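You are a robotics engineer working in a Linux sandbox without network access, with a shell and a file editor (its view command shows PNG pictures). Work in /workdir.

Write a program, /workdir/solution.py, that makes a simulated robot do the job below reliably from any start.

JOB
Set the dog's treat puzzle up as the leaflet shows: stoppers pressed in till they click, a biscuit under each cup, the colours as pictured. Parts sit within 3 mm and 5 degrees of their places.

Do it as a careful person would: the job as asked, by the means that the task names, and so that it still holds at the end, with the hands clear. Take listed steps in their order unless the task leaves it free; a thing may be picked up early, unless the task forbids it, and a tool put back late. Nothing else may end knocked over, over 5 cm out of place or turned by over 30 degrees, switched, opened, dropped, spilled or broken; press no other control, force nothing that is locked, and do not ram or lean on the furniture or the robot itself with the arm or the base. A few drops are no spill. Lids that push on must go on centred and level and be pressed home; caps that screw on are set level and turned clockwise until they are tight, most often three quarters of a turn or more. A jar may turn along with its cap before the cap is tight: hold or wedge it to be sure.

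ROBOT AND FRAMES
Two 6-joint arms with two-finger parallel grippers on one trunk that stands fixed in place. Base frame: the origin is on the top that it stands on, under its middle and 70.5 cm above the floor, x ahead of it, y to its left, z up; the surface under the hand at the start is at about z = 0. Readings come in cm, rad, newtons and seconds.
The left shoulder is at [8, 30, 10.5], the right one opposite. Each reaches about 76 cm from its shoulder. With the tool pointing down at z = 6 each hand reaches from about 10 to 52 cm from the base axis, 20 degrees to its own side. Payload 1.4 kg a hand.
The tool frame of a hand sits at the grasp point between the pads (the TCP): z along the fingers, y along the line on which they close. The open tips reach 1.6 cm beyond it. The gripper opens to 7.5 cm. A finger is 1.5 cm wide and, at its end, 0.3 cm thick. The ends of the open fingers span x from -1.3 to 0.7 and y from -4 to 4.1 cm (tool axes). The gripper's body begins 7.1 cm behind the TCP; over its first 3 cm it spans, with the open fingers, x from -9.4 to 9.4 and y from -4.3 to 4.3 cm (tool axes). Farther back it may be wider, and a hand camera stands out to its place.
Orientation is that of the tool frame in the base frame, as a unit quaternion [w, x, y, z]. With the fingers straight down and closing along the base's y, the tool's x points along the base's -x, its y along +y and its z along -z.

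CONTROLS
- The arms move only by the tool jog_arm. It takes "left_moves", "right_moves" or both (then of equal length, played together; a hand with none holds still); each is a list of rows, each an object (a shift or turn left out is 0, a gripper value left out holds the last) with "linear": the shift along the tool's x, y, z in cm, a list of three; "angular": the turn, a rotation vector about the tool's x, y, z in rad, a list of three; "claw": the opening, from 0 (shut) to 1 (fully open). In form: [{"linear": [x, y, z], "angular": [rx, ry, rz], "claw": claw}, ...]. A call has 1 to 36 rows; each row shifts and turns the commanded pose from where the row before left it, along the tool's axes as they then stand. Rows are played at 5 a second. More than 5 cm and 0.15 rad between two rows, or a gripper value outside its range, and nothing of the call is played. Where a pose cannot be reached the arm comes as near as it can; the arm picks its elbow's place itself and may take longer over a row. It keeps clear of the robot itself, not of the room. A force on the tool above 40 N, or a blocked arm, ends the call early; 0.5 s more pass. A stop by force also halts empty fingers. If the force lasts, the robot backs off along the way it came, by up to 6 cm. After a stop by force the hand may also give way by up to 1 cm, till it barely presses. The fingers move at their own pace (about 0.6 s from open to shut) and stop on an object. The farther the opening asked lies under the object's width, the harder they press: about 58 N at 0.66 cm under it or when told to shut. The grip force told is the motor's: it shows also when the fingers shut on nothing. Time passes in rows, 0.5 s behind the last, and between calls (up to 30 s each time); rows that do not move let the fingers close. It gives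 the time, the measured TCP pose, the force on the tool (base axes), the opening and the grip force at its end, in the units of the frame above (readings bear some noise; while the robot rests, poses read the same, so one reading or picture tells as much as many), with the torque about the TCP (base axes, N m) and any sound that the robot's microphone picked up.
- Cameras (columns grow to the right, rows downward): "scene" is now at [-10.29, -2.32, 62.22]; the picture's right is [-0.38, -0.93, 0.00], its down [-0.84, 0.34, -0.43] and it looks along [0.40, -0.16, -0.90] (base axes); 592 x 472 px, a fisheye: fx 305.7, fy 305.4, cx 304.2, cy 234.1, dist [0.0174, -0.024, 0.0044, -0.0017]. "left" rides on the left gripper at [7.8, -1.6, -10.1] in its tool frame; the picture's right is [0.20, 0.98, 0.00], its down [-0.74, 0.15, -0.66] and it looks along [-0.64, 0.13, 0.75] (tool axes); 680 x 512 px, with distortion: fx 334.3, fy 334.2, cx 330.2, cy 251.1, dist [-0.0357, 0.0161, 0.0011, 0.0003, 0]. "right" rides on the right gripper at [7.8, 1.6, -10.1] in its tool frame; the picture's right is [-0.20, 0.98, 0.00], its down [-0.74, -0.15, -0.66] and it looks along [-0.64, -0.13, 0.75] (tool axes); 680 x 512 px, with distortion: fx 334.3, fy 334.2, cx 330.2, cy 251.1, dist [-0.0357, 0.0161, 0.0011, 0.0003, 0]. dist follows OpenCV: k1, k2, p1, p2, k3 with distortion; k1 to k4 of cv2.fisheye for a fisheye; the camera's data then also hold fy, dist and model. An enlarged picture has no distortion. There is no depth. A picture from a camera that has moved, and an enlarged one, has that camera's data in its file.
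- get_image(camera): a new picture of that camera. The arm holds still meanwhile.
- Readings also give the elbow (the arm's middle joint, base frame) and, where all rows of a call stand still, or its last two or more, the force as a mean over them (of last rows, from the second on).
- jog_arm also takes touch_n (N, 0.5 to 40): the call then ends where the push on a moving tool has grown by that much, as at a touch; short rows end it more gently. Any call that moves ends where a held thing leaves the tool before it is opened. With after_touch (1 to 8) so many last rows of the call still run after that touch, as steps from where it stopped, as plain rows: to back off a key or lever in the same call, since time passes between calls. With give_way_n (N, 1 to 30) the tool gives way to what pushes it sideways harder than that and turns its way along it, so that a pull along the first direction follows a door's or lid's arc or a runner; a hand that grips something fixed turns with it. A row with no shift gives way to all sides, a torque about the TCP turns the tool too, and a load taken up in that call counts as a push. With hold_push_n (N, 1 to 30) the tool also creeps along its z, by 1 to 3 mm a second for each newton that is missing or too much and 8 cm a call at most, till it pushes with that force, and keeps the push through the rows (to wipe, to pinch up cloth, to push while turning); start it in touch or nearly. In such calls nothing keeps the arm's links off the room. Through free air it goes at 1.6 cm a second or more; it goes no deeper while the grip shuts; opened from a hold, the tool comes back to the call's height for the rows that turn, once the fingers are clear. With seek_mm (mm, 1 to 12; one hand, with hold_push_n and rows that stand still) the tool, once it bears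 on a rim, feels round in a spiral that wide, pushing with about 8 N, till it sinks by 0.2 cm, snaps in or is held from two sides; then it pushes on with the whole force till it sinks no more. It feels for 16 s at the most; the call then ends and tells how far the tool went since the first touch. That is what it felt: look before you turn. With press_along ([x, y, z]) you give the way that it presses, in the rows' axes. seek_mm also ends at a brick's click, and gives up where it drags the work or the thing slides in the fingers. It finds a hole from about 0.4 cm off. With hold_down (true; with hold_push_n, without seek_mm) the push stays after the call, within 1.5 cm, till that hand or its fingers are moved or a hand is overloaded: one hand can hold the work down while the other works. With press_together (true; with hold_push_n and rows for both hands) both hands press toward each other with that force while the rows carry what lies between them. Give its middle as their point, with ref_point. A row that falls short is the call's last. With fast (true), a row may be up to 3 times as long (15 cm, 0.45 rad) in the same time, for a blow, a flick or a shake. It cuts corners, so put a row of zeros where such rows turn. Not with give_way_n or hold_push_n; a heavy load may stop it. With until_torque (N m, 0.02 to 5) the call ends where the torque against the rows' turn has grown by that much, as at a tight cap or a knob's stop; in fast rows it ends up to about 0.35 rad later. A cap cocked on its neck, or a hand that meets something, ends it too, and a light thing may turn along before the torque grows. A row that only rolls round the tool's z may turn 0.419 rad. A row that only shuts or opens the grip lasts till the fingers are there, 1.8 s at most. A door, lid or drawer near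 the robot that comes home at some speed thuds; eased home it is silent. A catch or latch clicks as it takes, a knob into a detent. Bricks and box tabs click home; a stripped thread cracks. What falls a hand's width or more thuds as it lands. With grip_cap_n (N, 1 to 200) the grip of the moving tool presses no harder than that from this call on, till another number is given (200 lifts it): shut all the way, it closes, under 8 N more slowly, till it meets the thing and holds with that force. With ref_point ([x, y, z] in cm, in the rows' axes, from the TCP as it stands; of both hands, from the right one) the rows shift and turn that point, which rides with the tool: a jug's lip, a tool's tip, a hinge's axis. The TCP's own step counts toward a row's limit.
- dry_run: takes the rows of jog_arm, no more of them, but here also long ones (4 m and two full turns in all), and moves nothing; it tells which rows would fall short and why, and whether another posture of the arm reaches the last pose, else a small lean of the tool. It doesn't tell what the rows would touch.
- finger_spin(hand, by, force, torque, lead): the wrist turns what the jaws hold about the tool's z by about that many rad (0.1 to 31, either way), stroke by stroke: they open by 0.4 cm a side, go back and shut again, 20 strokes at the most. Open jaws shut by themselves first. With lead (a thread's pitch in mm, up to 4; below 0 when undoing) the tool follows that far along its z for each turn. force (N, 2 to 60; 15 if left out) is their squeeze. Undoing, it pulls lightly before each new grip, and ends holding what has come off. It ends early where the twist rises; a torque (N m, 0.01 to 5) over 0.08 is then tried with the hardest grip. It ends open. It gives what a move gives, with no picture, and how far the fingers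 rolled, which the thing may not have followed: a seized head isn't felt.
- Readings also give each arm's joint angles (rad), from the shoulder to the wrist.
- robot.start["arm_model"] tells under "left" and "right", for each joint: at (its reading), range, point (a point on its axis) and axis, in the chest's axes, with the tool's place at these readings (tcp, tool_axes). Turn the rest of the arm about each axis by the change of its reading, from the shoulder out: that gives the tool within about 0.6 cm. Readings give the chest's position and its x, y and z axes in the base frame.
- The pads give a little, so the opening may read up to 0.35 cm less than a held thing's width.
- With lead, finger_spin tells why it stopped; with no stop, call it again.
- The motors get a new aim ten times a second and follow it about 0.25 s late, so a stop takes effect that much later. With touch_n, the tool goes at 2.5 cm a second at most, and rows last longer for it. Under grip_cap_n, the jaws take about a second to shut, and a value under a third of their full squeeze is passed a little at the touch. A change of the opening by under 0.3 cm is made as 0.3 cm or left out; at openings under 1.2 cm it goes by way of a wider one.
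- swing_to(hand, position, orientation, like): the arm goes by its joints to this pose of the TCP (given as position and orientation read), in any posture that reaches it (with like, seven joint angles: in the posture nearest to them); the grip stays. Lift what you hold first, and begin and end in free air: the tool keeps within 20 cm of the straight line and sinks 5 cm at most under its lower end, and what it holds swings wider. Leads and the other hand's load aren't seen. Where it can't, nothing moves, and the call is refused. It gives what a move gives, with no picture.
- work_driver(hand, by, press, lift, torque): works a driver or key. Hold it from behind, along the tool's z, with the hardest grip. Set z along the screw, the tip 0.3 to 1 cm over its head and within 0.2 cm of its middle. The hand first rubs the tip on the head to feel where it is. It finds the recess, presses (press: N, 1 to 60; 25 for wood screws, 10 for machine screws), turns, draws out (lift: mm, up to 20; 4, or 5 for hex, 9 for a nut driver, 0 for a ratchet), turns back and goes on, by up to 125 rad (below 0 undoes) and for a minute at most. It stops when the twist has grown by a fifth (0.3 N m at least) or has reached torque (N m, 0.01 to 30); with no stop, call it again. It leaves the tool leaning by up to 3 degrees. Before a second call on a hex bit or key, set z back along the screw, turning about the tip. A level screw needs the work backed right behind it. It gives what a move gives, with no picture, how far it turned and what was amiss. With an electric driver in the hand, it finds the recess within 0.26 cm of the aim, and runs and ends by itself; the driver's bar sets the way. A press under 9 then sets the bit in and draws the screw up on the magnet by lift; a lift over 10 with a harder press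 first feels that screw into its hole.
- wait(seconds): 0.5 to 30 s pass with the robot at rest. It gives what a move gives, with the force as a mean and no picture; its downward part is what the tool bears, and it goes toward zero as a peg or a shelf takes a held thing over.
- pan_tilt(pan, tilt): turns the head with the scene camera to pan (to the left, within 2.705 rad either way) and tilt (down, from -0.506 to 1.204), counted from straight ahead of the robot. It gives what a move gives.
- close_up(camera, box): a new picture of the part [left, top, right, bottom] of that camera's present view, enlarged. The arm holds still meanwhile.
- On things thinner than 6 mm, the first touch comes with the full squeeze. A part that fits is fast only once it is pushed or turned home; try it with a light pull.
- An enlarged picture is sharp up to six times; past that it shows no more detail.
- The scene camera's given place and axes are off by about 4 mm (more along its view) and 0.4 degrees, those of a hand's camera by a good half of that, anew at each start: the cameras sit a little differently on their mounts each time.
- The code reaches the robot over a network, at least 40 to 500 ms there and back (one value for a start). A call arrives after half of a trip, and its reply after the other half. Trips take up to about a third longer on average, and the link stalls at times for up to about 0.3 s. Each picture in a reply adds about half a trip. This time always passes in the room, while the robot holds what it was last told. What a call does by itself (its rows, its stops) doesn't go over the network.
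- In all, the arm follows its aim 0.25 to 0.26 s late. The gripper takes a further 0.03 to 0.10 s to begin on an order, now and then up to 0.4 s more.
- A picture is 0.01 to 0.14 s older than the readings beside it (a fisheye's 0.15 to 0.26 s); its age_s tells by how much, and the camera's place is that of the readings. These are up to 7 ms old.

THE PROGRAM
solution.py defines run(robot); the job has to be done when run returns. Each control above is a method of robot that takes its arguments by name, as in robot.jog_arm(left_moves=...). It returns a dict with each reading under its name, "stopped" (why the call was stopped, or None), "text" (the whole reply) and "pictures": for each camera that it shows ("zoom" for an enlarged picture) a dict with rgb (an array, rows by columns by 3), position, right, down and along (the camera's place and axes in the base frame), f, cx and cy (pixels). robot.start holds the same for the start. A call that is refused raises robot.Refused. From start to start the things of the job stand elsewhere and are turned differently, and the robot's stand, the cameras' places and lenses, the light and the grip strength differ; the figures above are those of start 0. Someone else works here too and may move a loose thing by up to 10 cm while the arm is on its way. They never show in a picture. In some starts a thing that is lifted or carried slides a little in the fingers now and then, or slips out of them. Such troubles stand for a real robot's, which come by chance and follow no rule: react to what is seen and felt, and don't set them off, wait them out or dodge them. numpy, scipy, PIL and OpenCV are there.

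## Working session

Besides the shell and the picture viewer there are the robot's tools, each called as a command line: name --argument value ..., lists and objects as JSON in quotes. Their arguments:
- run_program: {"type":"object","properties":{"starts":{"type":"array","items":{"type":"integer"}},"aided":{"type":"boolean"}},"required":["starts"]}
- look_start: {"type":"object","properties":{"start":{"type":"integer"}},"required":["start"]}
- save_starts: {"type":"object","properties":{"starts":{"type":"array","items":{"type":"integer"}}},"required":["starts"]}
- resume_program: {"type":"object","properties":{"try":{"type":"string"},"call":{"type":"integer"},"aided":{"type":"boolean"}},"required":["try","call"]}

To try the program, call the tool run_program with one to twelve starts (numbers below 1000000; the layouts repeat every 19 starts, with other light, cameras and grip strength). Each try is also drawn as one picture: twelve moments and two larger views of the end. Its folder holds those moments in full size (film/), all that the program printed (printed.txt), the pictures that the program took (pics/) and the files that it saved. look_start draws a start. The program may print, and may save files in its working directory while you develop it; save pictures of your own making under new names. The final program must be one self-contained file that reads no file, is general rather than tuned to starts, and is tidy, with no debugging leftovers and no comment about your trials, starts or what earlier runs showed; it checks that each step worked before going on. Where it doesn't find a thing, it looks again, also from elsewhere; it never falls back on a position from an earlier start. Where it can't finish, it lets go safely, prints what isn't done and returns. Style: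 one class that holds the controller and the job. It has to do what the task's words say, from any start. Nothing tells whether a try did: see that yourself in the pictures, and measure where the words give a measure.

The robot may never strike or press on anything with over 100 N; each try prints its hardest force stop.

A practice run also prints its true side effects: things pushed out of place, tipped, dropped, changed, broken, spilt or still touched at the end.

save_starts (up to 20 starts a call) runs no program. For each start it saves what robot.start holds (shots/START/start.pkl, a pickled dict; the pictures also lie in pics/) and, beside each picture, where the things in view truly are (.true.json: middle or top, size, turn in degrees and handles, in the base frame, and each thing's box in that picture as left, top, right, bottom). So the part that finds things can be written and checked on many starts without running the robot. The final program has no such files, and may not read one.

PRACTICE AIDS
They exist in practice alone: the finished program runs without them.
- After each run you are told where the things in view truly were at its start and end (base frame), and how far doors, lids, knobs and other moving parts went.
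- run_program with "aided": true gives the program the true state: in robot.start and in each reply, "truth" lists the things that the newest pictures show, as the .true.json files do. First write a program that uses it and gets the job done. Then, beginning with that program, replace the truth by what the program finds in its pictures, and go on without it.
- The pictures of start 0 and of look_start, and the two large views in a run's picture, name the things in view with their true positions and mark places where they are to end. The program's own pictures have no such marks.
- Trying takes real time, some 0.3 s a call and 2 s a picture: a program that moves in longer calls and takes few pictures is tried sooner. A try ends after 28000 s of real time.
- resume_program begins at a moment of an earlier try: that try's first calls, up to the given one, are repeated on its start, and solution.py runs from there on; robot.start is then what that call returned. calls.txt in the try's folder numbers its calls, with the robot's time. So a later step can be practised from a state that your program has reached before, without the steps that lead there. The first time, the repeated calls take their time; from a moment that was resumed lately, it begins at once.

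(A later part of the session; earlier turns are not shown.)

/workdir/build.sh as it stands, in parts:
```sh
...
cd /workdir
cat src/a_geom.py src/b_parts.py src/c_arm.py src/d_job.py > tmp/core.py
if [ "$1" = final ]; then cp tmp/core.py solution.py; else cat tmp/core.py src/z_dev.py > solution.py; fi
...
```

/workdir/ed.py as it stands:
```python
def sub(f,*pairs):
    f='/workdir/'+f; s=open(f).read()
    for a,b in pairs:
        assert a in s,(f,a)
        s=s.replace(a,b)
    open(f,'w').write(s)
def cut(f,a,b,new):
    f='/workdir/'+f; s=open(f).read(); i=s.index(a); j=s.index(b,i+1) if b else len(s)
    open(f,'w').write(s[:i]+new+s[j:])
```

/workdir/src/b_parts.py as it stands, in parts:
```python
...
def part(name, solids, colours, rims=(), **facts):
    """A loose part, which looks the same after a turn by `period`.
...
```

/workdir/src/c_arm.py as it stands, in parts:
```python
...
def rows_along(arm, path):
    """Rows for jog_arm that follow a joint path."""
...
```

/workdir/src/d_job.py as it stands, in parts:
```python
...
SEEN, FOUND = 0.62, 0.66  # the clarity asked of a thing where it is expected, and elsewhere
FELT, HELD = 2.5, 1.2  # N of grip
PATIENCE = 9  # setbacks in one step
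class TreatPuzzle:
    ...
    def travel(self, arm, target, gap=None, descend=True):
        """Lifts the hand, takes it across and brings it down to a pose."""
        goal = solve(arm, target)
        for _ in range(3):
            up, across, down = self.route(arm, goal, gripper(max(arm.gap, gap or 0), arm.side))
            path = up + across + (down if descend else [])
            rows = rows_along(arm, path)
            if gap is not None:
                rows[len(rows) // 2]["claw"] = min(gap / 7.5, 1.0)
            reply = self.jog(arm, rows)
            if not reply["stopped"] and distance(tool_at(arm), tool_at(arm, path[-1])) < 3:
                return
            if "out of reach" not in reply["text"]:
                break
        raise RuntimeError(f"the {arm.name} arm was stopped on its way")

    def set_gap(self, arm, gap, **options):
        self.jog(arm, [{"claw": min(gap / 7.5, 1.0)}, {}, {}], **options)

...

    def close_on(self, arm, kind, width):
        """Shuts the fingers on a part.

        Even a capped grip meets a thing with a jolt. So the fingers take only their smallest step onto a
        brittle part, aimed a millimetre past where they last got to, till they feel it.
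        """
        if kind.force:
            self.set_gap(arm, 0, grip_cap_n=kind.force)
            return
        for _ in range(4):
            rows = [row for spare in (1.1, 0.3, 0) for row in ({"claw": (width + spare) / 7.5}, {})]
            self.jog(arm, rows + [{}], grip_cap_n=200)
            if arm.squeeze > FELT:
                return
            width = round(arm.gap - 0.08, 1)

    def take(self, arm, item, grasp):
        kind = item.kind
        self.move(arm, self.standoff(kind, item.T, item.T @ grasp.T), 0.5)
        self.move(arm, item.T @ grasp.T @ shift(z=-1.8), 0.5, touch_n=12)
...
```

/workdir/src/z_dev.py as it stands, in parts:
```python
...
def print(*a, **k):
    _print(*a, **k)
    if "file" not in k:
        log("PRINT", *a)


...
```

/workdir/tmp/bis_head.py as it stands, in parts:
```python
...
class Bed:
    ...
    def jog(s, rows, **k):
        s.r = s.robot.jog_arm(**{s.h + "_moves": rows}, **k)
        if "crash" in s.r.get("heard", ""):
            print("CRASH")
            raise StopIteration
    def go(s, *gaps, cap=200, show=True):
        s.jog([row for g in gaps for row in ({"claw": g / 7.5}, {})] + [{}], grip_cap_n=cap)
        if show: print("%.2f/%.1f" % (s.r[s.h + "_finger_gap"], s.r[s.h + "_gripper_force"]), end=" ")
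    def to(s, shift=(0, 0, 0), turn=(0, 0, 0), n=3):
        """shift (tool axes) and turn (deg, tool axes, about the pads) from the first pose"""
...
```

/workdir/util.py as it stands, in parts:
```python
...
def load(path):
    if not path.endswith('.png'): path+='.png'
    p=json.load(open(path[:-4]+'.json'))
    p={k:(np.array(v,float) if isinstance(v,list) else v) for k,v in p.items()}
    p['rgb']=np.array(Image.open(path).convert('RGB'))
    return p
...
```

```bash
cd /workdir && grep -A18 "def close_on" tmp/src_047/d_job.py | tail -12; grep -A18 "def close_on" tmp/src_046/d_job.py | tail -12; for r in 042_start7 047_start7 050_start7; do echo $r; python3 - <<EOF
import pickle
R=pickle.load(open('runs/$r/replies.pkl','rb'))
for n,name,kw,r in R:
    if kw.get('grip_cap_n')==200:
        h='left' if 'left_moves' in kw else 'right'
        print(n,h,[round(x['claw']*7.5,2) if 'claw' in x else '-' for x in kw[h+'_moves']],r[h+'_finger_gap'],r[h+'_gripper_force'],r.get('heard'),r[h+'_position'],r[h+'_ft_force'])
EOF
done
```

```text
            self.set_gap(arm, 0, grip_cap_n=kind.force)
            return
        for gap in width + np.array([0.25, 0.15, 0.05, -0.05]):
            rows = [row for step in (0.8, 0, -0.19) for row in ({"claw": (gap + step) / 7.5}, {})]
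            self.jog(arm, rows + [{}], grip_cap_n=200)
            if arm.squeeze > FELT:
                return

    def take(self, arm, item, grasp):
        kind = item.kind
        self.move(arm, self.standoff(kind, item.T, item.T @ grasp.T), 0.5)
        self.move(arm, item.T @ grasp.T @ shift(z=-1.8), 0.5, touch_n=12)
            self.set_gap(arm, 0, grip_cap_n=kind.force)
            return
        for gap in width + np.array([0.25, 0.15, 0.05, -0.05]):
            rows = [row for step in (0.8, 0, -0.19) for row in ({"claw": (gap + step) / 7.5}, {})]
            self.jog(arm, rows + [{}], grip_cap_n=200)
            if arm.squeeze > FELT:
                return

    def take(self, arm, item, grasp):
        kind = item.kind
        self.move(arm, self.standoff(kind, item.T, item.T @ grasp.T), 0.5)
        self.move(arm, item.T @ grasp.T @ shift(z=-1.8), 0.5, touch_n=12)
042_start7
207 left [np.float64(3.95), '-', np.float64(3.15), '-', np.float64(2.96), '-', '-'] 3.09 0.0 None [25.07, 18.44, 3.01] [0.4, 0.3, 0.1]
208 left [np.float64(3.85), '-', np.float64(3.05), '-', np.float64(2.86), '-', '-'] 2.88 3.7 None [25.07, 18.43, 3.01] [0.1, 0.1, 0.7]
229 left [np.float64(3.95), '-', np.float64(3.15), '-', np.float64(2.96), '-', '-'] 2.88 0.8 None [25.24, 24.76, 3.04] [-0.2, -0.2, 0.2]
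230 left [np.float64(3.85), '-', np.float64(3.05), '-', np.float64(2.86), '-', '-'] 2.85 4.1 None [25.23, 24.75, 3.03] [-0.1, 0.0, 0.1]
254 left [np.float64(3.95), '-', np.float64(3.15), '-', np.float64(2.96), '-', '-'] 2.88 2.0 None [25.12, 31.18, 3.08] [0.4, -0.3, -0.4]
255 left [np.float64(3.85), '-', np.float64(3.05), '-', np.float64(2.86), '-', '-'] 2.88 5.1 None [25.1, 31.16, 3.08] [1.0, -0.5, 1.5]
047_start7
482 right [np.float64(3.95), '-', np.float64(3.15), '-', np.float64(2.96), '-', '-'] 2.91 0.0 None [24.74, 19.38, 3.21] [-0.7, 1.5, -0.1]
483 right [np.float64(3.85), '-', np.float64(3.05), '-', np.float64(2.86), '-', '-'] 2.85 3.2 None [24.75, 19.37, 3.12] [1.0, 0.0, 0.2]
508 left [np.float64(3.95), '-', np.float64(3.15), '-', np.float64(2.96), '-', '-'] 2.88 1.4 None [25.09, 24.78, 2.88] [-0.8, 0.6, -0.4]
509 left [np.float64(3.85), '-', np.float64(3.05), '-', np.float64(2.86), '-', '-'] 2.85 5.2 None [25.09, 24.77, 2.88] [-0.6, -0.3, -0.2]
050_start7
332 right [4.0, '-', 3.2, '-', 2.9, '-', '-'] 2.88 0.6 None [24.37, 19.36, 3.05] [-0.4, 0.4, -0.3]
333 right [3.9, '-', 3.1, '-', 2.8, '-', '-'] 2.85 4.3 None [24.35, 19.21, 3.07] [-0.4, -0.1, -0.8]
356 left [4.0, '-', 3.2, '-', 2.9, '-', '-'] 2.88 0.2 None [25.2, 24.86, 2.91] [-0.6, 0.0, 1.2]
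357 left [3.9, '-', 3.1, '-', 2.8, '-', '-'] 2.82 0.1 crash [25.21, 24.89, 2.96] [-0.4, -0.2, -1.0]
358 left [3.8, '-', 3.0, '-', 2.7, '-', '-'] 2.73 0.0 None [25.21, 24.89, 2.95] [-0.6, 0.6, -0.3]
359 left [3.7, '-', 2.9, '-', 2.6, '-', '-'] 2.64 0.0 None [25.21, 24.89, 2.95] [-0.4, 0.1, -0.2]
385 left [4.0, '-', 3.2, '-', 2.9, '-', '-'] 2.94 0.1 None [24.84, 24.37, 2.29] [-0.5, -1.5, -0.1]
386 left [4.0, '-', 3.2, '-', 2.9, '-', '-'] 2.94 0.1 None [24.85, 24.32, 2.31] [-0.6, -1.5, 0.8]
387 left [4.0, '-', 3.2, '-', 2.9, '-', '-'] 2.94 0.1 None [24.87, 24.37, 2.31] [0.3, 0.2, 0.1]
388 left [4.0, '-', 3.2, '-', 2.9, '-', '-'] 2.94 0.3 None [24.89, 24.36, 2.3] [-1.1, 0.8, -0.1]
434 left [4.0, '-', 3.2, '-', 2.9, '-', '-'] 2.91 0.5 None [25.5, 30.84, 2.8] [0.9, -0.8, 1.1]
435 left [3.9, '-', 3.1, '-', 2.8, '-', '-'] 2.82 0.1 crash [25.68, 30.8, 2.78] [0.1, 0.5, 0.2]
436 left [3.8, '-', 3.0, '-', 2.7, '-', '-'] 2.73 0.1 None [25.7, 30.84, 2.79] [-0.2, 0.2, -0.1]
437 left [3.7, '-', 2.9, '-', 2.6, '-', '-'] 2.61 0.0 None [25.7, 30.84, 2.79] [0.4, -0.2, -0.3]
535 left [4.0, '-', 3.2, '-', 2.9, '-', '-'] 2.91 0.0 None [25.66, 31.22, 2.39] [-0.1, 0.4, 4.1]
536 left [3.9, '-', 3.1, '-', 2.8, '-', '-'] 2.79 0.2 None [25.62, 31.24, 2.39] [-0.5, -0.1, 3.9]
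537 left [3.8, '-', 3.0, '-', 2.7, '-', '-'] 2.7 0.1 None [25.57, 31.26, 2.4] [0.4, 0.0, 3.6]
538 left [3.7, '-', 2.9, '-', 2.6, '-', '-'] 2.61 0.0 None [25.54, 31.15, 2.42] [-0.2, 0.4, 2.1]
633 left [4.0, '-', 3.2, '-', 2.9, '-', '-'] 2.91 0.0 None [25.18, 30.54, 2.54] [0.5, -0.5, 0.3]
634 left [3.9, '-', 3.1, '-', 2.8, '-', '-'] 2.79 0.0 None [25.2, 30.55, 2.54] [0.4, -1.8, 0.4]
635 left [3.8, '-', 3.0, '-', 2.7, '-', '-'] 2.7 0.0 None [25.13, 30.55, 2.54] [0.1, -0.9, -0.1]
636 left [3.7, '-', 2.9, '-', 2.6, '-', '-'] 2.61 0.0 None [25.12, 30.57, 2.54] [-0.3, -0.6, 0.0]
```

```bash
cd /workdir && grep -l "grip_cap_n': [0-9][,}].*crash" runs/0[0-3]*/log.txt; grep -c "grip_cap_n': [0-9][,}]" runs/0[0-3]*/log.txt | grep -v ":0"; grep -l crash runs/*/log.txt; cat tmp/bis_head.py - > solution.py <<'EOF'
def test(b):
    for cap in (1, 2, 3, 5, 7, 12, 200):
        print("\ncap", cap, end=" ")
        for w in (2.9, 2.8):
            b.go(w + 1.1, w + 0.3, show=False)
            b.jog([{}] * 2)
            b.go(w, cap=cap)
EOF
```

```text
runs/022_start3/log.txt
runs/019_start1/log.txt:1
runs/020_start1/log.txt:3
runs/022_start3/log.txt:3
runs/022_start5/log.txt:3
runs/022_start3/log.txt
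runs/048_start15/log.txt
runs/048_start7/log.txt
runs/050_start4/log.txt
runs/050_start7/log.txt
```

resume_program --try "050_start7" --call 355

```text
start 7: the program ran to its end; ended at 1243 s after 36 calls; force stops 0; side effects: tp biscuit1 broken; picture: runs/060_start7/film.png
truly, at the start (base frame, cm): puzzle board middle [30.3, -13.0, 1.2], turned -94.0 degrees; puzzle upright middle [36.7, -37.8, 7.6], turned -91.0 degrees; puzzle upright middle [36.6, -45.3, 7.6], turned -91.0 degrees; puzzle upright middle [36.4, -52.8, 7.6], turned -91.0 degrees; treat bottle middle [26.7, -38.9, 4.7], turned -91.0 degrees; treat bottle middle [26.4, -51.3, 4.7], turned -91.0 degrees; dog biscuit middle [25.5, 31.3, 1.3], turned -90.0 degrees; hiding cup middle [37.0, 22.3, 3.3], turned -90.0 degrees; dog biscuit middle [25.5, 25.1, 1.3], turned -90.0 degrees; hiding cup middle [36.9, 14.0, 3.3], turned -90.0 degrees; dog biscuit middle [25.4, 18.9, 1.3], turned -90.0 degrees; hiding cup middle [37.0, 30.6, 3.3], turned -90.0 degrees; bottle stopper middle [23.7, 11.3, 1.4], turned -90.0 degrees; bottle stopper middle [30.9, 8.8, 1.4], turned -90.0 degrees; upright tray middle [31.4, -45.2, 1.0], turned -91.0 degrees; treat tray middle [31.0, 19.8, 0.6], turned -90.0 degrees
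truly, at the end (base frame, cm): puzzle board middle [30.3, -13.0, 1.2], turned -94.0 degrees; puzzle upright middle [35.8, -5.1, 8.0], turned -94.0 degrees; puzzle upright middle [35.3, -13.3, 8.0], turned -94.0 degrees; puzzle upright middle [34.8, -21.6, 8.0], turned -94.0 degrees; treat bottle middle [35.6, -9.1, 10.8], turned 86.0 degrees; treat bottle middle [35.1, -17.4, 10.8], turned -93.0 degrees; dog biscuit middle [25.5, 31.3, 1.3], turned -90.0 degrees; hiding cup middle [37.0, 22.3, 3.3], turned -90.0 degrees; dog biscuit middle [730.0, 995.0, -6069.6], turned -90.0 degrees; hiding cup middle [36.9, 14.0, 3.3], turned -90.0 degrees; dog biscuit middle [24.9, -20.9, 2.4], turned -142.0 degrees; hiding cup middle [37.0, 30.6, 3.3], turned -90.0 degrees; bottle stopper middle [35.0, -17.4, 15.3], turned 100.0 degrees; bottle stopper middle [35.6, -9.1, 15.3], turned -113.0 degrees; treat tray middle [30.9, 19.8, 0.6], turned -90.0 degrees; treat puzzle leaflet middle [54.0, 13.0, 13.3], turned -90.0 degrees

cap 1 2.88/0.4 2.85/4.2 
cap 2 2.85/4.9 2.82/9.1 
cap 3 2.88/2.5 2.82/9.5 
cap 5 2.88/2.1 2.85/4.6 
cap 7 2.94/0.0 2.82/9.7 
cap 12 2.91/0.0 CRASH
```

```bash
cd /workdir && cat tmp/bis_head.py - > solution.py <<'EOF'
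def test(b):
    b.go(4.9, show=False)
    b.jog([{"linear": [0, 0, -2]}] * 3)
    for cap in (1, 3, 7):
        print("\nair cap", cap, end=" ")
        for n in range(3):
            b.go(4.0, 3.2, cap=cap)
            b.go(2.9, cap=cap)
            b.go(2.6, cap=cap)
            print("|", end=" ")
    b.go(4.9, show=False)
    b.to(n=5)
    for cap in (1, 3, 7):
        print("\ncap", cap, end=" ")
        for n in range(5):
            b.go(4.0, 3.2, cap=cap)
            b.go(2.9, cap=cap)
            print("|", end=" ")
EOF
```

```text
(no output)
```

resume_program --try "050_start7" --call 355

```text
start 7: the program crashed; ended at 1240 s after 31 calls; force stops 0; side effects: none; picture: runs/061_start7/film.png
truly, at the start (base frame, cm): puzzle board middle [30.3, -13.0, 1.2], turned -94.0 degrees; puzzle upright middle [36.7, -37.8, 7.6], turned -91.0 degrees; puzzle upright middle [36.6, -45.3, 7.6], turned -91.0 degrees; puzzle upright middle [36.4, -52.8, 7.6], turned -91.0 degrees; treat bottle middle [26.7, -38.9, 4.7], turned -91.0 degrees; treat bottle middle [26.4, -51.3, 4.7], turned -91.0 degrees; dog biscuit middle [25.5, 31.3, 1.3], turned -90.0 degrees; hiding cup middle [37.0, 22.3, 3.3], turned -90.0 degrees; dog biscuit middle [25.5, 25.1, 1.3], turned -90.0 degrees; hiding cup middle [36.9, 14.0, 3.3], turned -90.0 degrees; dog biscuit middle [25.4, 18.9, 1.3], turned -90.0 degrees; hiding cup middle [37.0, 30.6, 3.3], turned -90.0 degrees; bottle stopper middle [23.7, 11.3, 1.4], turned -90.0 degrees; bottle stopper middle [30.9, 8.8, 1.4], turned -90.0 degrees; upright tray middle [31.4, -45.2, 1.0], turned -91.0 degrees; treat tray middle [31.0, 19.8, 0.6], turned -90.0 degrees
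truly, at the end (base frame, cm): puzzle board middle [30.3, -13.0, 1.2], turned -94.0 degrees; puzzle upright middle [35.8, -5.1, 8.0], turned -94.0 degrees; puzzle upright middle [35.3, -13.3, 8.0], turned -94.0 degrees; puzzle upright middle [34.8, -21.6, 8.0], turned -94.0 degrees; treat bottle middle [35.6, -9.1, 10.8], turned 86.0 degrees; treat bottle middle [35.1, -17.4, 10.8], turned -93.0 degrees; dog biscuit middle [25.5, 31.3, 1.3], turned -90.0 degrees; hiding cup middle [37.0, 22.3, 3.3], turned -90.0 degrees; dog biscuit middle [25.5, 25.1, 1.3], turned -90.0 degrees; hiding cup middle [36.9, 14.0, 3.3], turned -90.0 degrees; dog biscuit middle [24.9, -20.9, 2.4], turned -142.0 degrees; hiding cup middle [37.0, 30.6, 3.3], turned -90.0 degrees; bottle stopper middle [35.0, -17.4, 15.3], turned 100.0 degrees; bottle stopper middle [35.6, -9.1, 15.3], turned -113.0 degrees; treat tray middle [30.9, 19.8, 0.6], turned -90.0 degrees; treat puzzle leaflet middle [54.0, 13.0, 13.3], turned -90.0 degrees

air cap 1 3.18/0.1 2.79/0.0 2.37/0.1 | 2.97/0.1 2.82/0.0 2.52/0.1 | 3.12/0.0 2.73/0.0 2.40/0.1 | 
air cap 3 3.12/0.1 2.82/0.2 2.52/0.1 | 3.12/0.1 3.00/0.0 2.61/0.1 | 3.30/0.2 2.91/0.1 2.52/0.0 | 
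air cap 7 3.12/0.0 2.82/0.0 2.52/0.0 | 3.15/0.2 2.76/0.0 2.76/0.1 | 3.36/0.0 2.79/0.0 2.70/0.0 | Traceback (most recent call last):
  File "<frozen runpy>", line 203, in _run_module_as_main
  File "<frozen runpy>", line 88, in _run_code
  File "solution.py", line 34, in run
    try: test(Bed(robot))
         ~~~~^^^^^^^^^^^^
  File "solution.py", line 47, in test
    b.to(n=5)
    ~~~~^^^^^
  File "solution.py", line 30, in to
    s.jog(rows + [{}])
    ~~~~~^^^^^^^^^^^^^
  File "solution.py", line 10, in jog
    s.r = s.robot.jog_arm(**{s.h + "_moves": rows}, **k)
          ~~~~~~~~~~~~~~~^^^^^^^^^^^^^^^^^^^^^^^^^^^^^^^
           ~~~~~~~~~~~~^^
Refused: row 1 steps farther than a row can; nothing moved
```

```bash
cd /workdir && cat tmp/bis_head.py - > solution.py <<'EOF'
def test(b):
    gap = lambda: b.r["left_finger_gap"]
    b.go(4.9, show=False)
    b.jog([{"linear": [0, 0, -2]}] * 3)
    for cap in (1, 4, 7.5):
        for ask in (0.1, 0.17, 0.22, 0.3):
            print("\nair cap", cap, "ask", ask, end=": ")
            for n in range(8):
                b.go(4.0, 3.2, show=False)
                g = gap()
                b.go(g - ask, cap=cap, show=False)
                print("%.2f" % (g - gap()), end=" ")
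EOF
```

```text
(no output)
```

resume_program --try "050_start7" --call 355

```text
start 7: the program ran to its end; ended at 1558 s after 194 calls; force stops 0; side effects: none; picture: runs/062_start7/film.png
truly, at the start (base frame, cm): puzzle board middle [30.3, -13.0, 1.2], turned -94.0 degrees; puzzle upright middle [36.7, -37.8, 7.6], turned -91.0 degrees; puzzle upright middle [36.6, -45.3, 7.6], turned -91.0 degrees; puzzle upright middle [36.4, -52.8, 7.6], turned -91.0 degrees; treat bottle middle [26.7, -38.9, 4.7], turned -91.0 degrees; treat bottle middle [26.4, -51.3, 4.7], turned -91.0 degrees; dog biscuit middle [25.5, 31.3, 1.3], turned -90.0 degrees; hiding cup middle [37.0, 22.3, 3.3], turned -90.0 degrees; dog biscuit middle [25.5, 25.1, 1.3], turned -90.0 degrees; hiding cup middle [36.9, 14.0, 3.3], turned -90.0 degrees; dog biscuit middle [25.4, 18.9, 1.3], turned -90.0 degrees; hiding cup middle [37.0, 30.6, 3.3], turned -90.0 degrees; bottle stopper middle [23.7, 11.3, 1.4], turned -90.0 degrees; bottle stopper middle [30.9, 8.8, 1.4], turned -90.0 degrees; upright tray middle [31.4, -45.2, 1.0], turned -91.0 degrees; treat tray middle [31.0, 19.8, 0.6], turned -90.0 degrees
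truly, at the end (base frame, cm): puzzle board middle [30.3, -13.0, 1.2], turned -94.0 degrees; puzzle upright middle [35.8, -5.1, 8.0], turned -94.0 degrees; puzzle upright middle [35.3, -13.3, 8.0], turned -94.0 degrees; puzzle upright middle [34.8, -21.6, 8.0], turned -94.0 degrees; treat bottle middle [35.6, -9.1, 10.8], turned 86.0 degrees; treat bottle middle [35.1, -17.4, 10.8], turned -93.0 degrees; dog biscuit middle [25.5, 31.3, 1.3], turned -90.0 degrees; hiding cup middle [37.0, 22.3, 3.3], turned -90.0 degrees; dog biscuit middle [25.5, 25.1, 1.3], turned -90.0 degrees; hiding cup middle [36.9, 14.0, 3.3], turned -90.0 degrees; dog biscuit middle [24.9, -20.9, 2.4], turned -142.0 degrees; hiding cup middle [37.0, 30.6, 3.3], turned -90.0 degrees; bottle stopper middle [35.0, -17.4, 15.3], turned 100.0 degrees; bottle stopper middle [35.6, -9.1, 15.3], turned -113.0 degrees; treat tray middle [30.9, 19.8, 0.6], turned -90.0 degrees; treat puzzle leaflet middle [54.0, 13.0, 13.3], turned -90.0 degrees

air cap 1 ask 0.1: 0.30 0.09 0.09 0.09 0.09 0.03 0.12 0.12 
air cap 1 ask 0.17: 0.12 0.12 0.12 0.12 0.12 0.30 0.12 0.12 
air cap 1 ask 0.22: 0.42 0.36 0.42 0.42 0.39 0.39 0.39 0.39 
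air cap 1 ask 0.3: 0.39 0.39 0.39 0.39 0.30 0.39 0.30 0.39 
air cap 4 ask 0.1: 0.00 0.00 0.00 0.00 0.00 0.00 0.00 0.00 
air cap 4 ask 0.17: 0.09 0.09 0.09 0.09 0.09 0.09 0.09 0.30 
air cap 4 ask 0.22: 0.30 0.39 0.39 0.39 0.30 0.39 0.30 0.30 
air cap 4 ask 0.3: 0.39 0.39 0.39 0.39 0.39 0.39 0.39 0.39 
air cap 7.5 ask 0.1: 0.00 0.00 0.00 0.00 0.00 0.00 0.00 0.00 
air cap 7.5 ask 0.17: 0.00 0.00 0.00 0.00 0.00 0.00 0.00 0.00 
air cap 7.5 ask 0.22: 0.39 0.39 0.39 0.39 0.39 0.39 0.39 0.39 
air cap 7.5 ask 0.3: 0.39 0.39 0.39 0.39 0.39 0.39 0.30 0.30
```

```bash
cd /workdir && cat tmp/bis_head.py - > solution.py <<'EOF'
def test(b):
    gap = lambda: b.r["left_finger_gap"]
    def rung(rest):
        b.go(4.0, 2.9 + rest, show=False)
        g = gap()
        print("%.2f>" % g, end="")
        b.go(g - 0.28, cap=4)
    for shift, turn in (((0, 0, 0), (0, 0, 0)), ((0, 0, -0.35), (0, 0, 15)), ((0, 0, 0), (0, 0, 7.5)), ((0, 0.3, 0), (3, 0, 0)), ((0, 0, 0), (0, 0, 0))):
        b.go(4.5, show=False)
        b.to(shift, turn)
        for rest in (0.4, 0.3, 0.3, 0.3, 0.3):
            rung(rest)
    for rest in (0.2, 0.1, 0):
        print("\nrest", rest, end=": ")
        for n in range(5):
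            rung(rest)
EOF
```

```text
(no output)
```

resume_program --try "050_start7" --call 355

```text
start 7: the program ran to its end; ended at 1312 s after 72 calls; force stops 0; side effects: tp biscuit1 broken; picture: runs/063_start7/film.png
truly, at the start (base frame, cm): puzzle board middle [30.3, -13.0, 1.2], turned -94.0 degrees; puzzle upright middle [36.7, -37.8, 7.6], turned -91.0 degrees; puzzle upright middle [36.6, -45.3, 7.6], turned -91.0 degrees; puzzle upright middle [36.4, -52.8, 7.6], turned -91.0 degrees; treat bottle middle [26.7, -38.9, 4.7], turned -91.0 degrees; treat bottle middle [26.4, -51.3, 4.7], turned -91.0 degrees; dog biscuit middle [25.5, 31.3, 1.3], turned -90.0 degrees; hiding cup middle [37.0, 22.3, 3.3], turned -90.0 degrees; dog biscuit middle [25.5, 25.1, 1.3], turned -90.0 degrees; hiding cup middle [36.9, 14.0, 3.3], turned -90.0 degrees; dog biscuit middle [25.4, 18.9, 1.3], turned -90.0 degrees; hiding cup middle [37.0, 30.6, 3.3], turned -90.0 degrees; bottle stopper middle [23.7, 11.3, 1.4], turned -90.0 degrees; bottle stopper middle [30.9, 8.8, 1.4], turned -90.0 degrees; upright tray middle [31.4, -45.2, 1.0], turned -91.0 degrees; treat tray middle [31.0, 19.8, 0.6], turned -90.0 degrees
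truly, at the end (base frame, cm): puzzle board middle [30.3, -13.0, 1.2], turned -94.0 degrees; puzzle upright middle [35.8, -5.1, 8.0], turned -94.0 degrees; puzzle upright middle [35.3, -13.3, 8.0], turned -94.0 degrees; puzzle upright middle [34.8, -21.6, 8.0], turned -94.0 degrees; treat bottle middle [35.6, -9.1, 10.8], turned 86.0 degrees; treat bottle middle [35.1, -17.4, 10.8], turned -93.0 degrees; dog biscuit middle [25.5, 31.3, 1.3], turned -90.0 degrees; hiding cup middle [37.0, 22.3, 3.3], turned -90.0 degrees; dog biscuit middle [730.0, 995.0, -6069.6], turned -90.0 degrees; hiding cup middle [36.9, 14.0, 3.3], turned -90.0 degrees; dog biscuit middle [24.9, -20.9, 2.4], turned -142.0 degrees; hiding cup middle [37.0, 30.6, 3.3], turned -90.0 degrees; bottle stopper middle [35.0, -17.4, 15.3], turned 100.0 degrees; bottle stopper middle [35.6, -9.1, 15.3], turned -113.0 degrees; treat tray middle [30.9, 19.8, 0.6], turned -90.0 degrees; treat puzzle leaflet middle [54.0, 13.0, 13.3], turned -90.0 degrees

at [ 0.    0.01 -0.  ] [ 0.1 -0.  -0.1] 3.27>2.88/0.4 3.18>2.85/3.3 3.15>2.85/5.0 3.24>2.88/1.3 3.18>2.88/0.5 
at [-0.03 -0.04 -0.36] [ 0.1 -0.  14.7] 3.30>3.00/0.1 3.18>2.85/4.1 3.15>2.85/5.3 3.24>2.88/2.3 3.18>2.91/0.9 
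at [0.2  0.01 0.09] [0.2 0.4 7.4] 3.30>2.91/0.5 3.21>2.88/3.2 3.18>2.85/4.8 3.15>2.85/5.5 3.15>2.85/5.2 
at [-0.05  0.3  -0.02] [ 3.1  0.  -0.3] 3.27>2.91/2.3 3.21>2.94/1.9 3.24>2.88/3.2 3.18>2.88/4.8 3.18>2.88/5.6 
at [ 0.04 -0.    0.02] [-0.1 -0.1  0.1] 3.27>2.97/0.0 3.18>2.85/4.2 3.15>2.85/5.1 3.24>2.88/1.7 3.18>2.85/4.6 
rest 0.2: 3.06>2.82/9.3 3.12>2.88/2.2 3.06>CRASH
```

```bash
cd /workdir && python3 - <<'EOF'
from ed import *
cut('src/d_job.py','    def close_on(self','    def take(self','''    def close_on(self, arm, kind, width):
        """Shuts the fingers on a part.

        A grip that shuts all the way overshoots its cap. So the fingers take only one short, slow step onto a
        brittle part, each time from a start that lets them get a millimetre farther, till they feel it.
        """
        if kind.force:
            self.set_gap(arm, 0, grip_cap_n=kind.force)
            return
        reached = width + 0.1
        for _ in range(7):
            rows = [row for spare in (1.1, 0.3) for row in ({"claw": (reached + spare) / 7.5}, {})]
            self.jog(arm, rows + [{}], grip_cap_n=NO_CAP)
            self.set_gap(arm, arm.gap - 0.28, grip_cap_n=4)
            if arm.squeeze > FELT:
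                return
            reached = arm.gap

''')
sub('src/d_job.py',('FELT, HELD = 2.5, 1.2  # N of grip','FELT, HELD, NO_CAP = 2.5, 1.2, 200  # N of grip'),
('''            rows = rows_along(arm, path)
            if gap is not None:
                rows[len(rows) // 2]["claw"] = min(gap / 7.5, 1.0)
            reply = self.jog(arm, rows)
''','''            rows, options = rows_along(arm, path), {}
            if gap is not None:
                rows[len(rows) // 2]["claw"], options["grip_cap_n"] = min(gap / 7.5, 1.0), NO_CAP
            reply = self.jog(arm, rows, **options)
'''))
EOF
grep -n "close_on" -A22 src/d_job.py | head -30; cat ed.py; cat sm.sh lg.sh; for r in 050_start10; do W=130 ./sm.sh $r | tail -60; done
```

```text
535:    def close_on(self, arm, kind, width):
536-        """Shuts the fingers on a part.
537-
538-        A grip that shuts all the way overshoots its cap. So the fingers take only one short, slow step onto a
539-        brittle part, each time from a start that lets them get a millimetre farther, till they feel it.
540-        """
541-        if kind.force:
542-            self.set_gap(arm, 0, grip_cap_n=kind.force)
543-            return
544-        reached = width + 0.1
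545-        for _ in range(7):
546-            rows = [row for spare in (1.1, 0.3) for row in ({"claw": (reached + spare) / 7.5}, {})]
547-            self.jog(arm, rows + [{}], grip_cap_n=NO_CAP)
548-            self.set_gap(arm, arm.gap - 0.28, grip_cap_n=4)
549-            if arm.squeeze > FELT:
550-                return
551-            reached = arm.gap
552-
553-    def take(self, arm, item, grasp):
554-        kind = item.kind
555-        self.move(arm, self.standoff(kind, item.T, item.T @ grasp.T), 0.5)
556-        self.move(arm, item.T @ grasp.T @ shift(z=-1.8), 0.5, touch_n=12)
557-        view, others = self.look(arm), self.things(item)
--
564:        self.close_on(arm, kind, grasp.width)
565-        if abs(arm.gap - grasp.width) > 0.6 or arm.squeeze < HELD:
566-            self.doubts.append(item)
567-            raise RuntimeError(f"the fingers missed the {kind.name}")
568-        self.forget(item)
569-        grip = inverse(tool_at(arm)) @ item.T
def sub(f,*pairs):
    f='/workdir/'+f; s=open(f).read()
    for a,b in pairs:
        assert a in s,(f,a)
        s=s.replace(a,b)
    open(f,'w').write(s)
def cut(f,a,b,new):
    f='/workdir/'+f; s=open(f).read(); i=s.index(a); j=s.index(b,i+1) if b else len(s)
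    open(f,'w').write(s[:i]+new+s[j:])
#!/bin/bash
# sm.sh RUN : summary of all tries of a run
for d in /workdir/runs/$1*; do
 echo "== $(basename $d) steps $(grep -c STEP $d/log.txt) confirms $(grep -c CONFIRM $d/log.txt)"
 grep -E "PRINT|SLID|heard: [^s]|stopped in|Error" $d/log.txt | sed 's/ *\]/]/g; s/\[ */[/g; s/  */ /g; s/KEY.*//' | cut -c1-${W:-200}
 grep CONFIRM $d/log.txt | sed 's/\[ */[/g' | python3 -c "
import sys,re,numpy as np
for l in sys.stdin:
    v=np.array(l.split('[')[2].split(']')[0].split(),float)
    if np.abs(v[:3]).max()>0.25 or np.abs(v[3:]).max()>2.5: print(l.strip())"
 grep MEASURE $d/log.txt | python3 -c "
import sys,re,numpy as np
for l in sys.stdin:
    v=np.array(l.split('grip [')[1].split(']')[0].split(),float)
    if np.abs(v[:3]).max()>0.45 or np.abs(v[3:]).max()>4: print(l.split(' off')[0],'grip',v)"
done
#!/bin/bash
# lg.sh run from to [pattern] : part of a log
f=$(ls -d /workdir/runs/$1 /workdir/runs/$1* 2>/dev/null | head -1)/log.txt
awk -v a=$2 -v b=$3 'match($0,/^\[[0-9]+\]/){n=substr($0,2,RLENGTH-2)+0; if(n>=a&&n<=b)print}' $f | grep -E "${4:-.}" | sed 's/ *\]/]/g; s/\[ */[/g; s/  */ /g' | cut -c1-${W:-210}
== 050_start10 steps 18 confirms 54
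[47] jog right 3 {} t 179.0 P [36.62, -32.49, 21.94] F [1.1, -0.9, 0.1] gap 7.47 0.0 heard: thud 
[47] PRINT Setback: the upright has slipped out of the fingers
[268] PRINT Setback: the stopper has slipped out of the fingers
[295] PRINT Setback: no stopper is to be seen where one was expected
[334] PRINT Setback: no stopper is to be seen where one was expected
[377] PRINT Setback: no stopper is to be seen where one was expected
[405] PRINT Setback: the fingers missed the stopper
[447] PRINT Setback: no stopper is to be seen where one was expected
[490] PRINT Setback: no stopper is to be seen where one was expected
[532] PRINT Setback: no stopper is to be seen where one was expected
[572] PRINT Setback: the fingers missed the stopper
[576] PRINT Given up: too many setbacks. Not in place: stopper, biscuit, biscuit, biscuit, blue cup, yellow cup, red cup.
[576] PRINT calls 576 real 4361 s, cpu 1308 s
[153] CONFIRM upright [0.2  -0.19 -0.03 -0.24 -0.59 -3.59]  snug 0.87 sight 0.59 gain 0.05
[275] CONFIRM stopper [0.26 -0.02 -0.19  0.64  0.88  0.  ]  snug 0.99 sight 0.93 gain 0.03
[275] CONFIRM upright [0.35 -0.15 -0.19 -0.36 -0.61  0.45]  snug 0.88 sight 0.67 gain 0.03
[275] CONFIRM upright [-0.15 -0.01 -0.7   0.04  0.25 -0.31]  snug 0.56 sight 0.67 gain 0.01
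[303] CONFIRM upright [0.33 -0.14 -0.18 -0.34 -0.55  0.41]  snug 0.88 sight 0.67 gain 0.03
[303] CONFIRM upright [0.9  -0.21 -0.2  -0.9  -4.32 -0.14]  snug 0.58 sight 0.66 gain 0.01
[342] CONFIRM upright [0.34 -0.15 -0.18 -0.36 -0.59  0.39]  snug 0.88 sight 0.67 gain 0.04
[342] CONFIRM upright [-0.1  -0.02 -0.69 -0.01  0.05 -0.16]  snug 0.56 sight 0.67 gain -0.01
[385] CONFIRM upright [0.33 -0.14 -0.17 -0.35 -0.58  0.43]  snug 0.88 sight 0.67 gain 0.03
[385] CONFIRM upright [-0.15 -0.   -0.87  0.17  0.85 -0.33]  snug 0.54 sight 0.66 gain 0.02
[412] CONFIRM stopper [0.26 -0.03 -0.18  0.64  0.82  0.  ]  snug 0.99 sight 0.94 gain 0.01
[412] CONFIRM upright [0.33 -0.14 -0.18 -0.35 -0.57  0.42]  snug 0.89 sight 0.67 gain 0.03
[412] CONFIRM upright [0.03 -0.03 -0.85 -0.    0.1   0.02]  snug 0.59 sight 0.67 gain 0.00
[455] CONFIRM upright [0.38 -0.16 -0.22 -0.35 -0.6   0.44]  snug 0.89 sight 0.67 gain 0.04
[455] CONFIRM upright [-0.2   0.01 -0.5   0.38  2.33  0.01]  snug 0.55 sight 0.66 gain 0.01
[498] CONFIRM upright [0.38 -0.16 -0.21 -0.39 -0.65  0.39]  snug 0.89 sight 0.67 gain 0.04
[498] CONFIRM upright [-0.06 -0.01 -0.79  0.09  0.2  -0.13]  snug 0.59 sight 0.67 gain -0.00
[540] CONFIRM upright [0.39 -0.16 -0.23 -0.37 -0.61  0.42]  snug 0.89 sight 0.67 gain 0.04
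[540] CONFIRM upright [-0.03 -0.03 -0.66 -0.07 -0.34 -0.1 ]  snug 0.56 sight 0.67 gain 0.00
```

```bash
cd /workdir && for r in 050_start10 050_start12 050_start1; do echo == $r; W=150 ./lg.sh $r 0 2000 "STEP|DROP|PRINT|PLAN" | awk '/STEP stopper/{f=1} f' | head -24; done; sed -n 120,257p src/z_dev.py
```

```text
== 050_start10
[226] STEP stopper [5. 4.15 14.34] setbacks 0
[226] PLAN stopper [31.86 11.56 0.23] right yaw 90 lean 22 2.5s
[255] STEP stopper [5. -4.15 14.34] setbacks 0
[255] PLAN stopper [24.59 14.05 0.28] right yaw 15 lean 15 1.2s
[267] DROP stopper [35.37 -10.08 20.29] low 19.2 tilt 5
[268] PRINT Setback: the stopper has slipped out of the fingers
[290] STEP stopper [5. -4.15 14.34] setbacks 1
[290] PLAN DETOUR stopper [42.61 22.21 2.65] left yaw -13 lean 25 2.2s
[295] PRINT Setback: no stopper is to be seen where one was expected
[331] STEP stopper [5. -4.15 14.34] setbacks 2
[331] PLAN DETOUR stopper [36.03 -29.15 3.32] right yaw 91 lean 34 3.5s
[334] PRINT Setback: no stopper is to be seen where one was expected
[377] STEP stopper [5. -4.15 14.34] setbacks 3
[377] PRINT Setback: no stopper is to be seen where one was expected
[398] STEP stopper [5. -4.15 14.34] setbacks 4
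[398] PLAN DETOUR stopper [32.59 -46.98 2.34] right yaw 0 lean 1 3.6s
[405] PRINT Setback: the fingers missed the stopper
[447] STEP stopper [5. -4.15 14.34] setbacks 5
[447] PRINT Setback: no stopper is to be seen where one was expected
[490] STEP stopper [5. -4.15 14.34] setbacks 6
[490] PRINT Setback: no stopper is to be seen where one was expected
[532] STEP stopper [5. -4.15 14.34] setbacks 7
[532] PRINT Setback: no stopper is to be seen where one was expected
[563] STEP stopper [5. -4.15 14.34] setbacks 8
== 050_start12
[235] STEP stopper [5. 4.15 14.34] setbacks 0
[235] PLAN stopper [29.4 12.41 0.25] right yaw 90 lean 22 1.9s
[264] STEP stopper [5. -4.15 14.34] setbacks 0
[264] PLAN stopper [22.27 15.17 0.24] right yaw -0 lean 22 1.0s
[272] PRINT Setback: the stopper has moved
[286] STEP stopper [5. -4.15 14.34] setbacks 1
[286] PLAN stopper [28.76 15.29 0.21] right yaw 44 lean 22 1.2s
[289] PLAN stopper [28.74 15.4 0.94] right yaw 48 lean 30 2.0s
[301] DROP stopper [36.4 -9.22 20.76] low 19.7 tilt 5
[302] PRINT Setback: the stopper has slipped out of the fingers
[329] STEP stopper [5. -4.15 14.34] setbacks 2
[329] PLAN DETOUR stopper [43.12 26.48 2.32] left yaw -19 lean 25 1.8s
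[337] PRINT Setback: the fingers missed the stopper
[356] STEP stopper [5. -4.15 14.34] setbacks 3
[356] PLAN DETOUR stopper [33.92 -31.56 2.85] right yaw 93 lean 19 4.0s
[359] PRINT Setback: no stopper is to be seen where one was expected
[391] STEP stopper [5. -4.15 14.34] setbacks 4
[391] PLAN DETOUR stopper [42.4 33.82 2.27] left yaw -17 lean 38 1.9s
[393] PRINT Setback: no stopper is to be seen where one was expected
[415] STEP stopper [5. -4.15 14.34] setbacks 5
[415] PLAN DETOUR stopper [42.57 22.06 2.61] left yaw -12 lean 31 5.4s
[420] PRINT Setback: no stopper is to be seen where one was expected
[463] STEP stopper [5. -4.15 14.34] setbacks 6
[463] PRINT Setback: no stopper is to be seen where one was expected
== 050_start1
[329] STEP stopper [5. 4.15 14.34] setbacks 0
[329] PLAN stopper [31.69 13.46 0.2] right yaw 75 lean 22 1.6s
[357] STEP stopper [5. -4.15 14.34] setbacks 0
[357] PLAN stopper [24.46 16.04 0.22] left yaw -0 lean 29 2.5s
[370] DROP stopper [34.68 -11.21 18.71] low 17.5 tilt 8
[371] PRINT Setback: the stopper has slipped out of the fingers
[389] STEP stopper [5. -4.15 14.34] setbacks 1
[389] PLAN DETOUR stopper [35.44 -30.5 3.18] right yaw 91 lean 36 3.5s
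[394] PLAN DETOUR stopper [39.28 -17.38 2.45] right yaw 5 lean 11 213.9s
[397] PRINT Setback: no stopper is to be seen where one was expected
[405] PRINT Setback: a bottle is no longer in its place
[414] STEP bottle [5. -4.15 13.15] setbacks 2
[414] PLAN bottle [33.54 -12.01 13.18] right yaw 85 lean 22 0.7s
[419] PLAN DETOUR bottle [33.32 -12.1 13.2] right yaw 89 lean 21 7.6s
[421] PRINT Setback: no bottle is to be seen where one was expected
[438] STEP bottle [5. -4.15 13.15] setbacks 3
[438] PLAN bottle [33.53 -12.1 13.1] right yaw 83 lean 22 0.2s
[465] STEP stopper [5. -4.15 14.34] setbacks 0
[465] PLAN DETOUR stopper [45.12 6.26 4.32] left yaw -2 lean 40 4.2s
[470] PLAN DETOUR stopper [44.39 6.23 4.11] left yaw -7 lean 45 2.3s
[477] PRINT Setback: the fingers missed the stopper
[491] STEP stopper [5. -4.15 14.34] setbacks 1
[491] PLAN DETOUR stopper [35.63 -30.59 2.98] right yaw 92 lean 32 2.1s
[494] PLAN DETOUR stopper [39.78 -15.81 2.27] right yaw 0 lean 12 76.0s
        log("RECOVER")
        super().recover()
        self.report()

    def report(self):
        log("KNOWN missing", dict(self.missing()), "trays", [(T[:2, 3], round(heading(T))) for k, T in self.trays])
        for i in self.loose:
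            if i.fallen:
                log("KNOWN", i.kind.name, carry(i.T, i.kind.middle), "axis", i.T[:3, 2])

    def survey(self, fallen):
        t = time.time()
        super().survey(fallen)
        log("SURVEY %.0fs" % (time.time() - t), dict(self.missing()), [(k is RIM, T[:2, 3], round(heading(T))) for k, T in self.trays])

    def put(self, arm, seat):
        n = len(self.placed)
        if DROPS.get(n):
            share, z, spin = DROPS[n].pop(0)
            item, kind, goal = arm.held, arm.held.kind, self.board.T @ seat
            grasp = SimpleNamespace(T=inverse(item.grip), width=item.width)
            _, twist = self.best_turn(arm, kind, goal, grasp, 0.8, kind.hover, [], False)
            up, across, down = self.route(arm, solve(arm, shift(z=kind.hover) @ goal @ twist @ grasp.T), gripper(arm.gap, arm.side))
            path = up + across[:1 + int(len(across) * share)]
            path += glide(arm, path[-1], shift(z=z) @ tool_at(arm, path[-1]) @ turn(Y * -spin * DEG), margin=0.1)
            self.jog(arm, rows_along(arm, path))
            T = tool_at(arm) @ item.grip
            log("DROP", kind.name, carry(T, kind.middle), "low %.1f tilt %.0f" % (lowest(kind, T), tilt(T)))
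            self.set_gap(arm, 7.5)
        super().put(arm, seat)

    def misplaced(self, view, item):
        n = len(STATE.fits)
        r = super().misplaced(view, item)
        snug, free = STATE.results[-2:]
        log("CONFIRM", item.kind.name, D6(difference(STATE.fits[-1]["guess"], free.T)), "MISPLACED" if r else "", "snug %.2f sight %.2f gain %.2f" % (snug.share, snug.sight, free.score - snug.score))
        return r

    def offset(self, arm, goal):
        o = super().offset(arm, goal)
        if o != getattr(STATE, "o", None):
            log("  OFFSET %.2f %.2f" % o, D6(difference(goal, tool_at(arm) @ arm.held.grip)))
        STATE.o = o
        return o

    def measure_held(self, arm, view):
        STATE.quiet, taken = True, arm.held.taken
        try:
            T = super().measure_held(arm, view)
        finally:
            STATE.quiet = False
            fit_held(view, arm.held.kind, tool_at(arm), [arm.held.grip], self.things())
        if arm.held.taken is not taken:
            D = inverse(taken) @ arm.held.taken
            log("SLID", arm.held.kind.name, D[:3, 3], np.degrees(rotvec(D)))
        return T

    def calibrate(self, arm):
        super().calibrate(arm)
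        log("calibrated", arm.name, np.degrees(arm.offsets), arm.base, (inverse(arm.read_mount) @ arm.mount)[:3, 3])

    def spot(self, *a, **k):
        was, STATE.quiet = STATE.quiet, True
        try:
            return super().spot(*a, **k)
        finally:
            STATE.quiet = was

    def collect(self, views, *a, **k):
        was, STATE.quiet, n = STATE.quiet, True, len(self.loose)
        try:
            super().collect(views, *a, **k)
        finally:
            STATE.quiet = was
        for item in self.loose[n:]:
            for v in views:
                mark(v, item, self.things(item))

    def track(self, view, item, *a, **k):
        was, STATE.quiet = STATE.quiet, True
        try:
            r = super().track(view, item, *a, **k)
        finally:
            STATE.quiet = was
        if r or item.fallen:
            mark(view, item, self.things(item))
        return r

    def plan(self, items, seat):
        t = time.time()
        item, arm, grasp = super().plan(items, seat)
        T = item.T @ grasp.T
        log("PLAN", "" if grasp.direct else "DETOUR", item.kind.name, item.T[:3, 3], arm.name, "yaw %.0f lean %.0f" % (wrap(heading(T) + 180), 180 - tilt(T)), "%.1fs" % (time.time() - t))
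        return item, arm, grasp

    def set_down(self, arm):
        log("SET DOWN", arm.held.kind.name)
        super().set_down(arm)
        log("SET DOWN at", self.drop[1], "rest tilt %.0f" % tilt(self.loose[-1].T))

    def measure(self, arm, seat):
        held, goal = super().measure(arm, seat)
        log("MEASURE", arm.held.kind.name, "off", D6(difference(goal, held)), "grip", D6(difference(arm.held.taken, arm.held.grip)))
        return held, goal


_print = print


def print(*a, **k):
    _print(*a, **k)
    if "file" not in k:
        log("PRINT", *a)


def run(robot):
    t = time.time()
    try:
        proxy = Proxy(robot)
        if RESUME:
            proxy.start = RESUME["start"]
            STATE.calls = RESUME["calls"]
        if RANDOM_DROPS and not RESUME:
            rng = np.random.default_rng(int(robot.start["pictures"]["scene"]["rgb"].sum()) + RANDOM_DROPS)
            for group in ([0, 1, 2, 3, 4], [5, 6], [7, 8, 9], [10, 11, 12]):
                DROPS[int(rng.choice(group))] = [(float(rng.uniform(0.05, 0.85)), 0, float(rng.uniform(-5, 15)))]
            log("DROPS", DROPS)
        job = Dev(proxy)
        job.first = robot.start
        job.run()
    except Exception:
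        log(traceback.format_exc())
        print(traceback.format_exc()[-200:])
    finally:
        print("calls", STATE.calls, "real %.0f s, cpu %.0f s" % (time.time() - t, time.process_time()))
        pickle.dump((STATE.fits, STATE.draw, STATE.pics), open("fits.pkl", "wb"))
        pickle.dump(STATE.replies, open("replies.pkl", "wb"))
        pickle.dump(STATES, open("states.pkl", "wb"))
```

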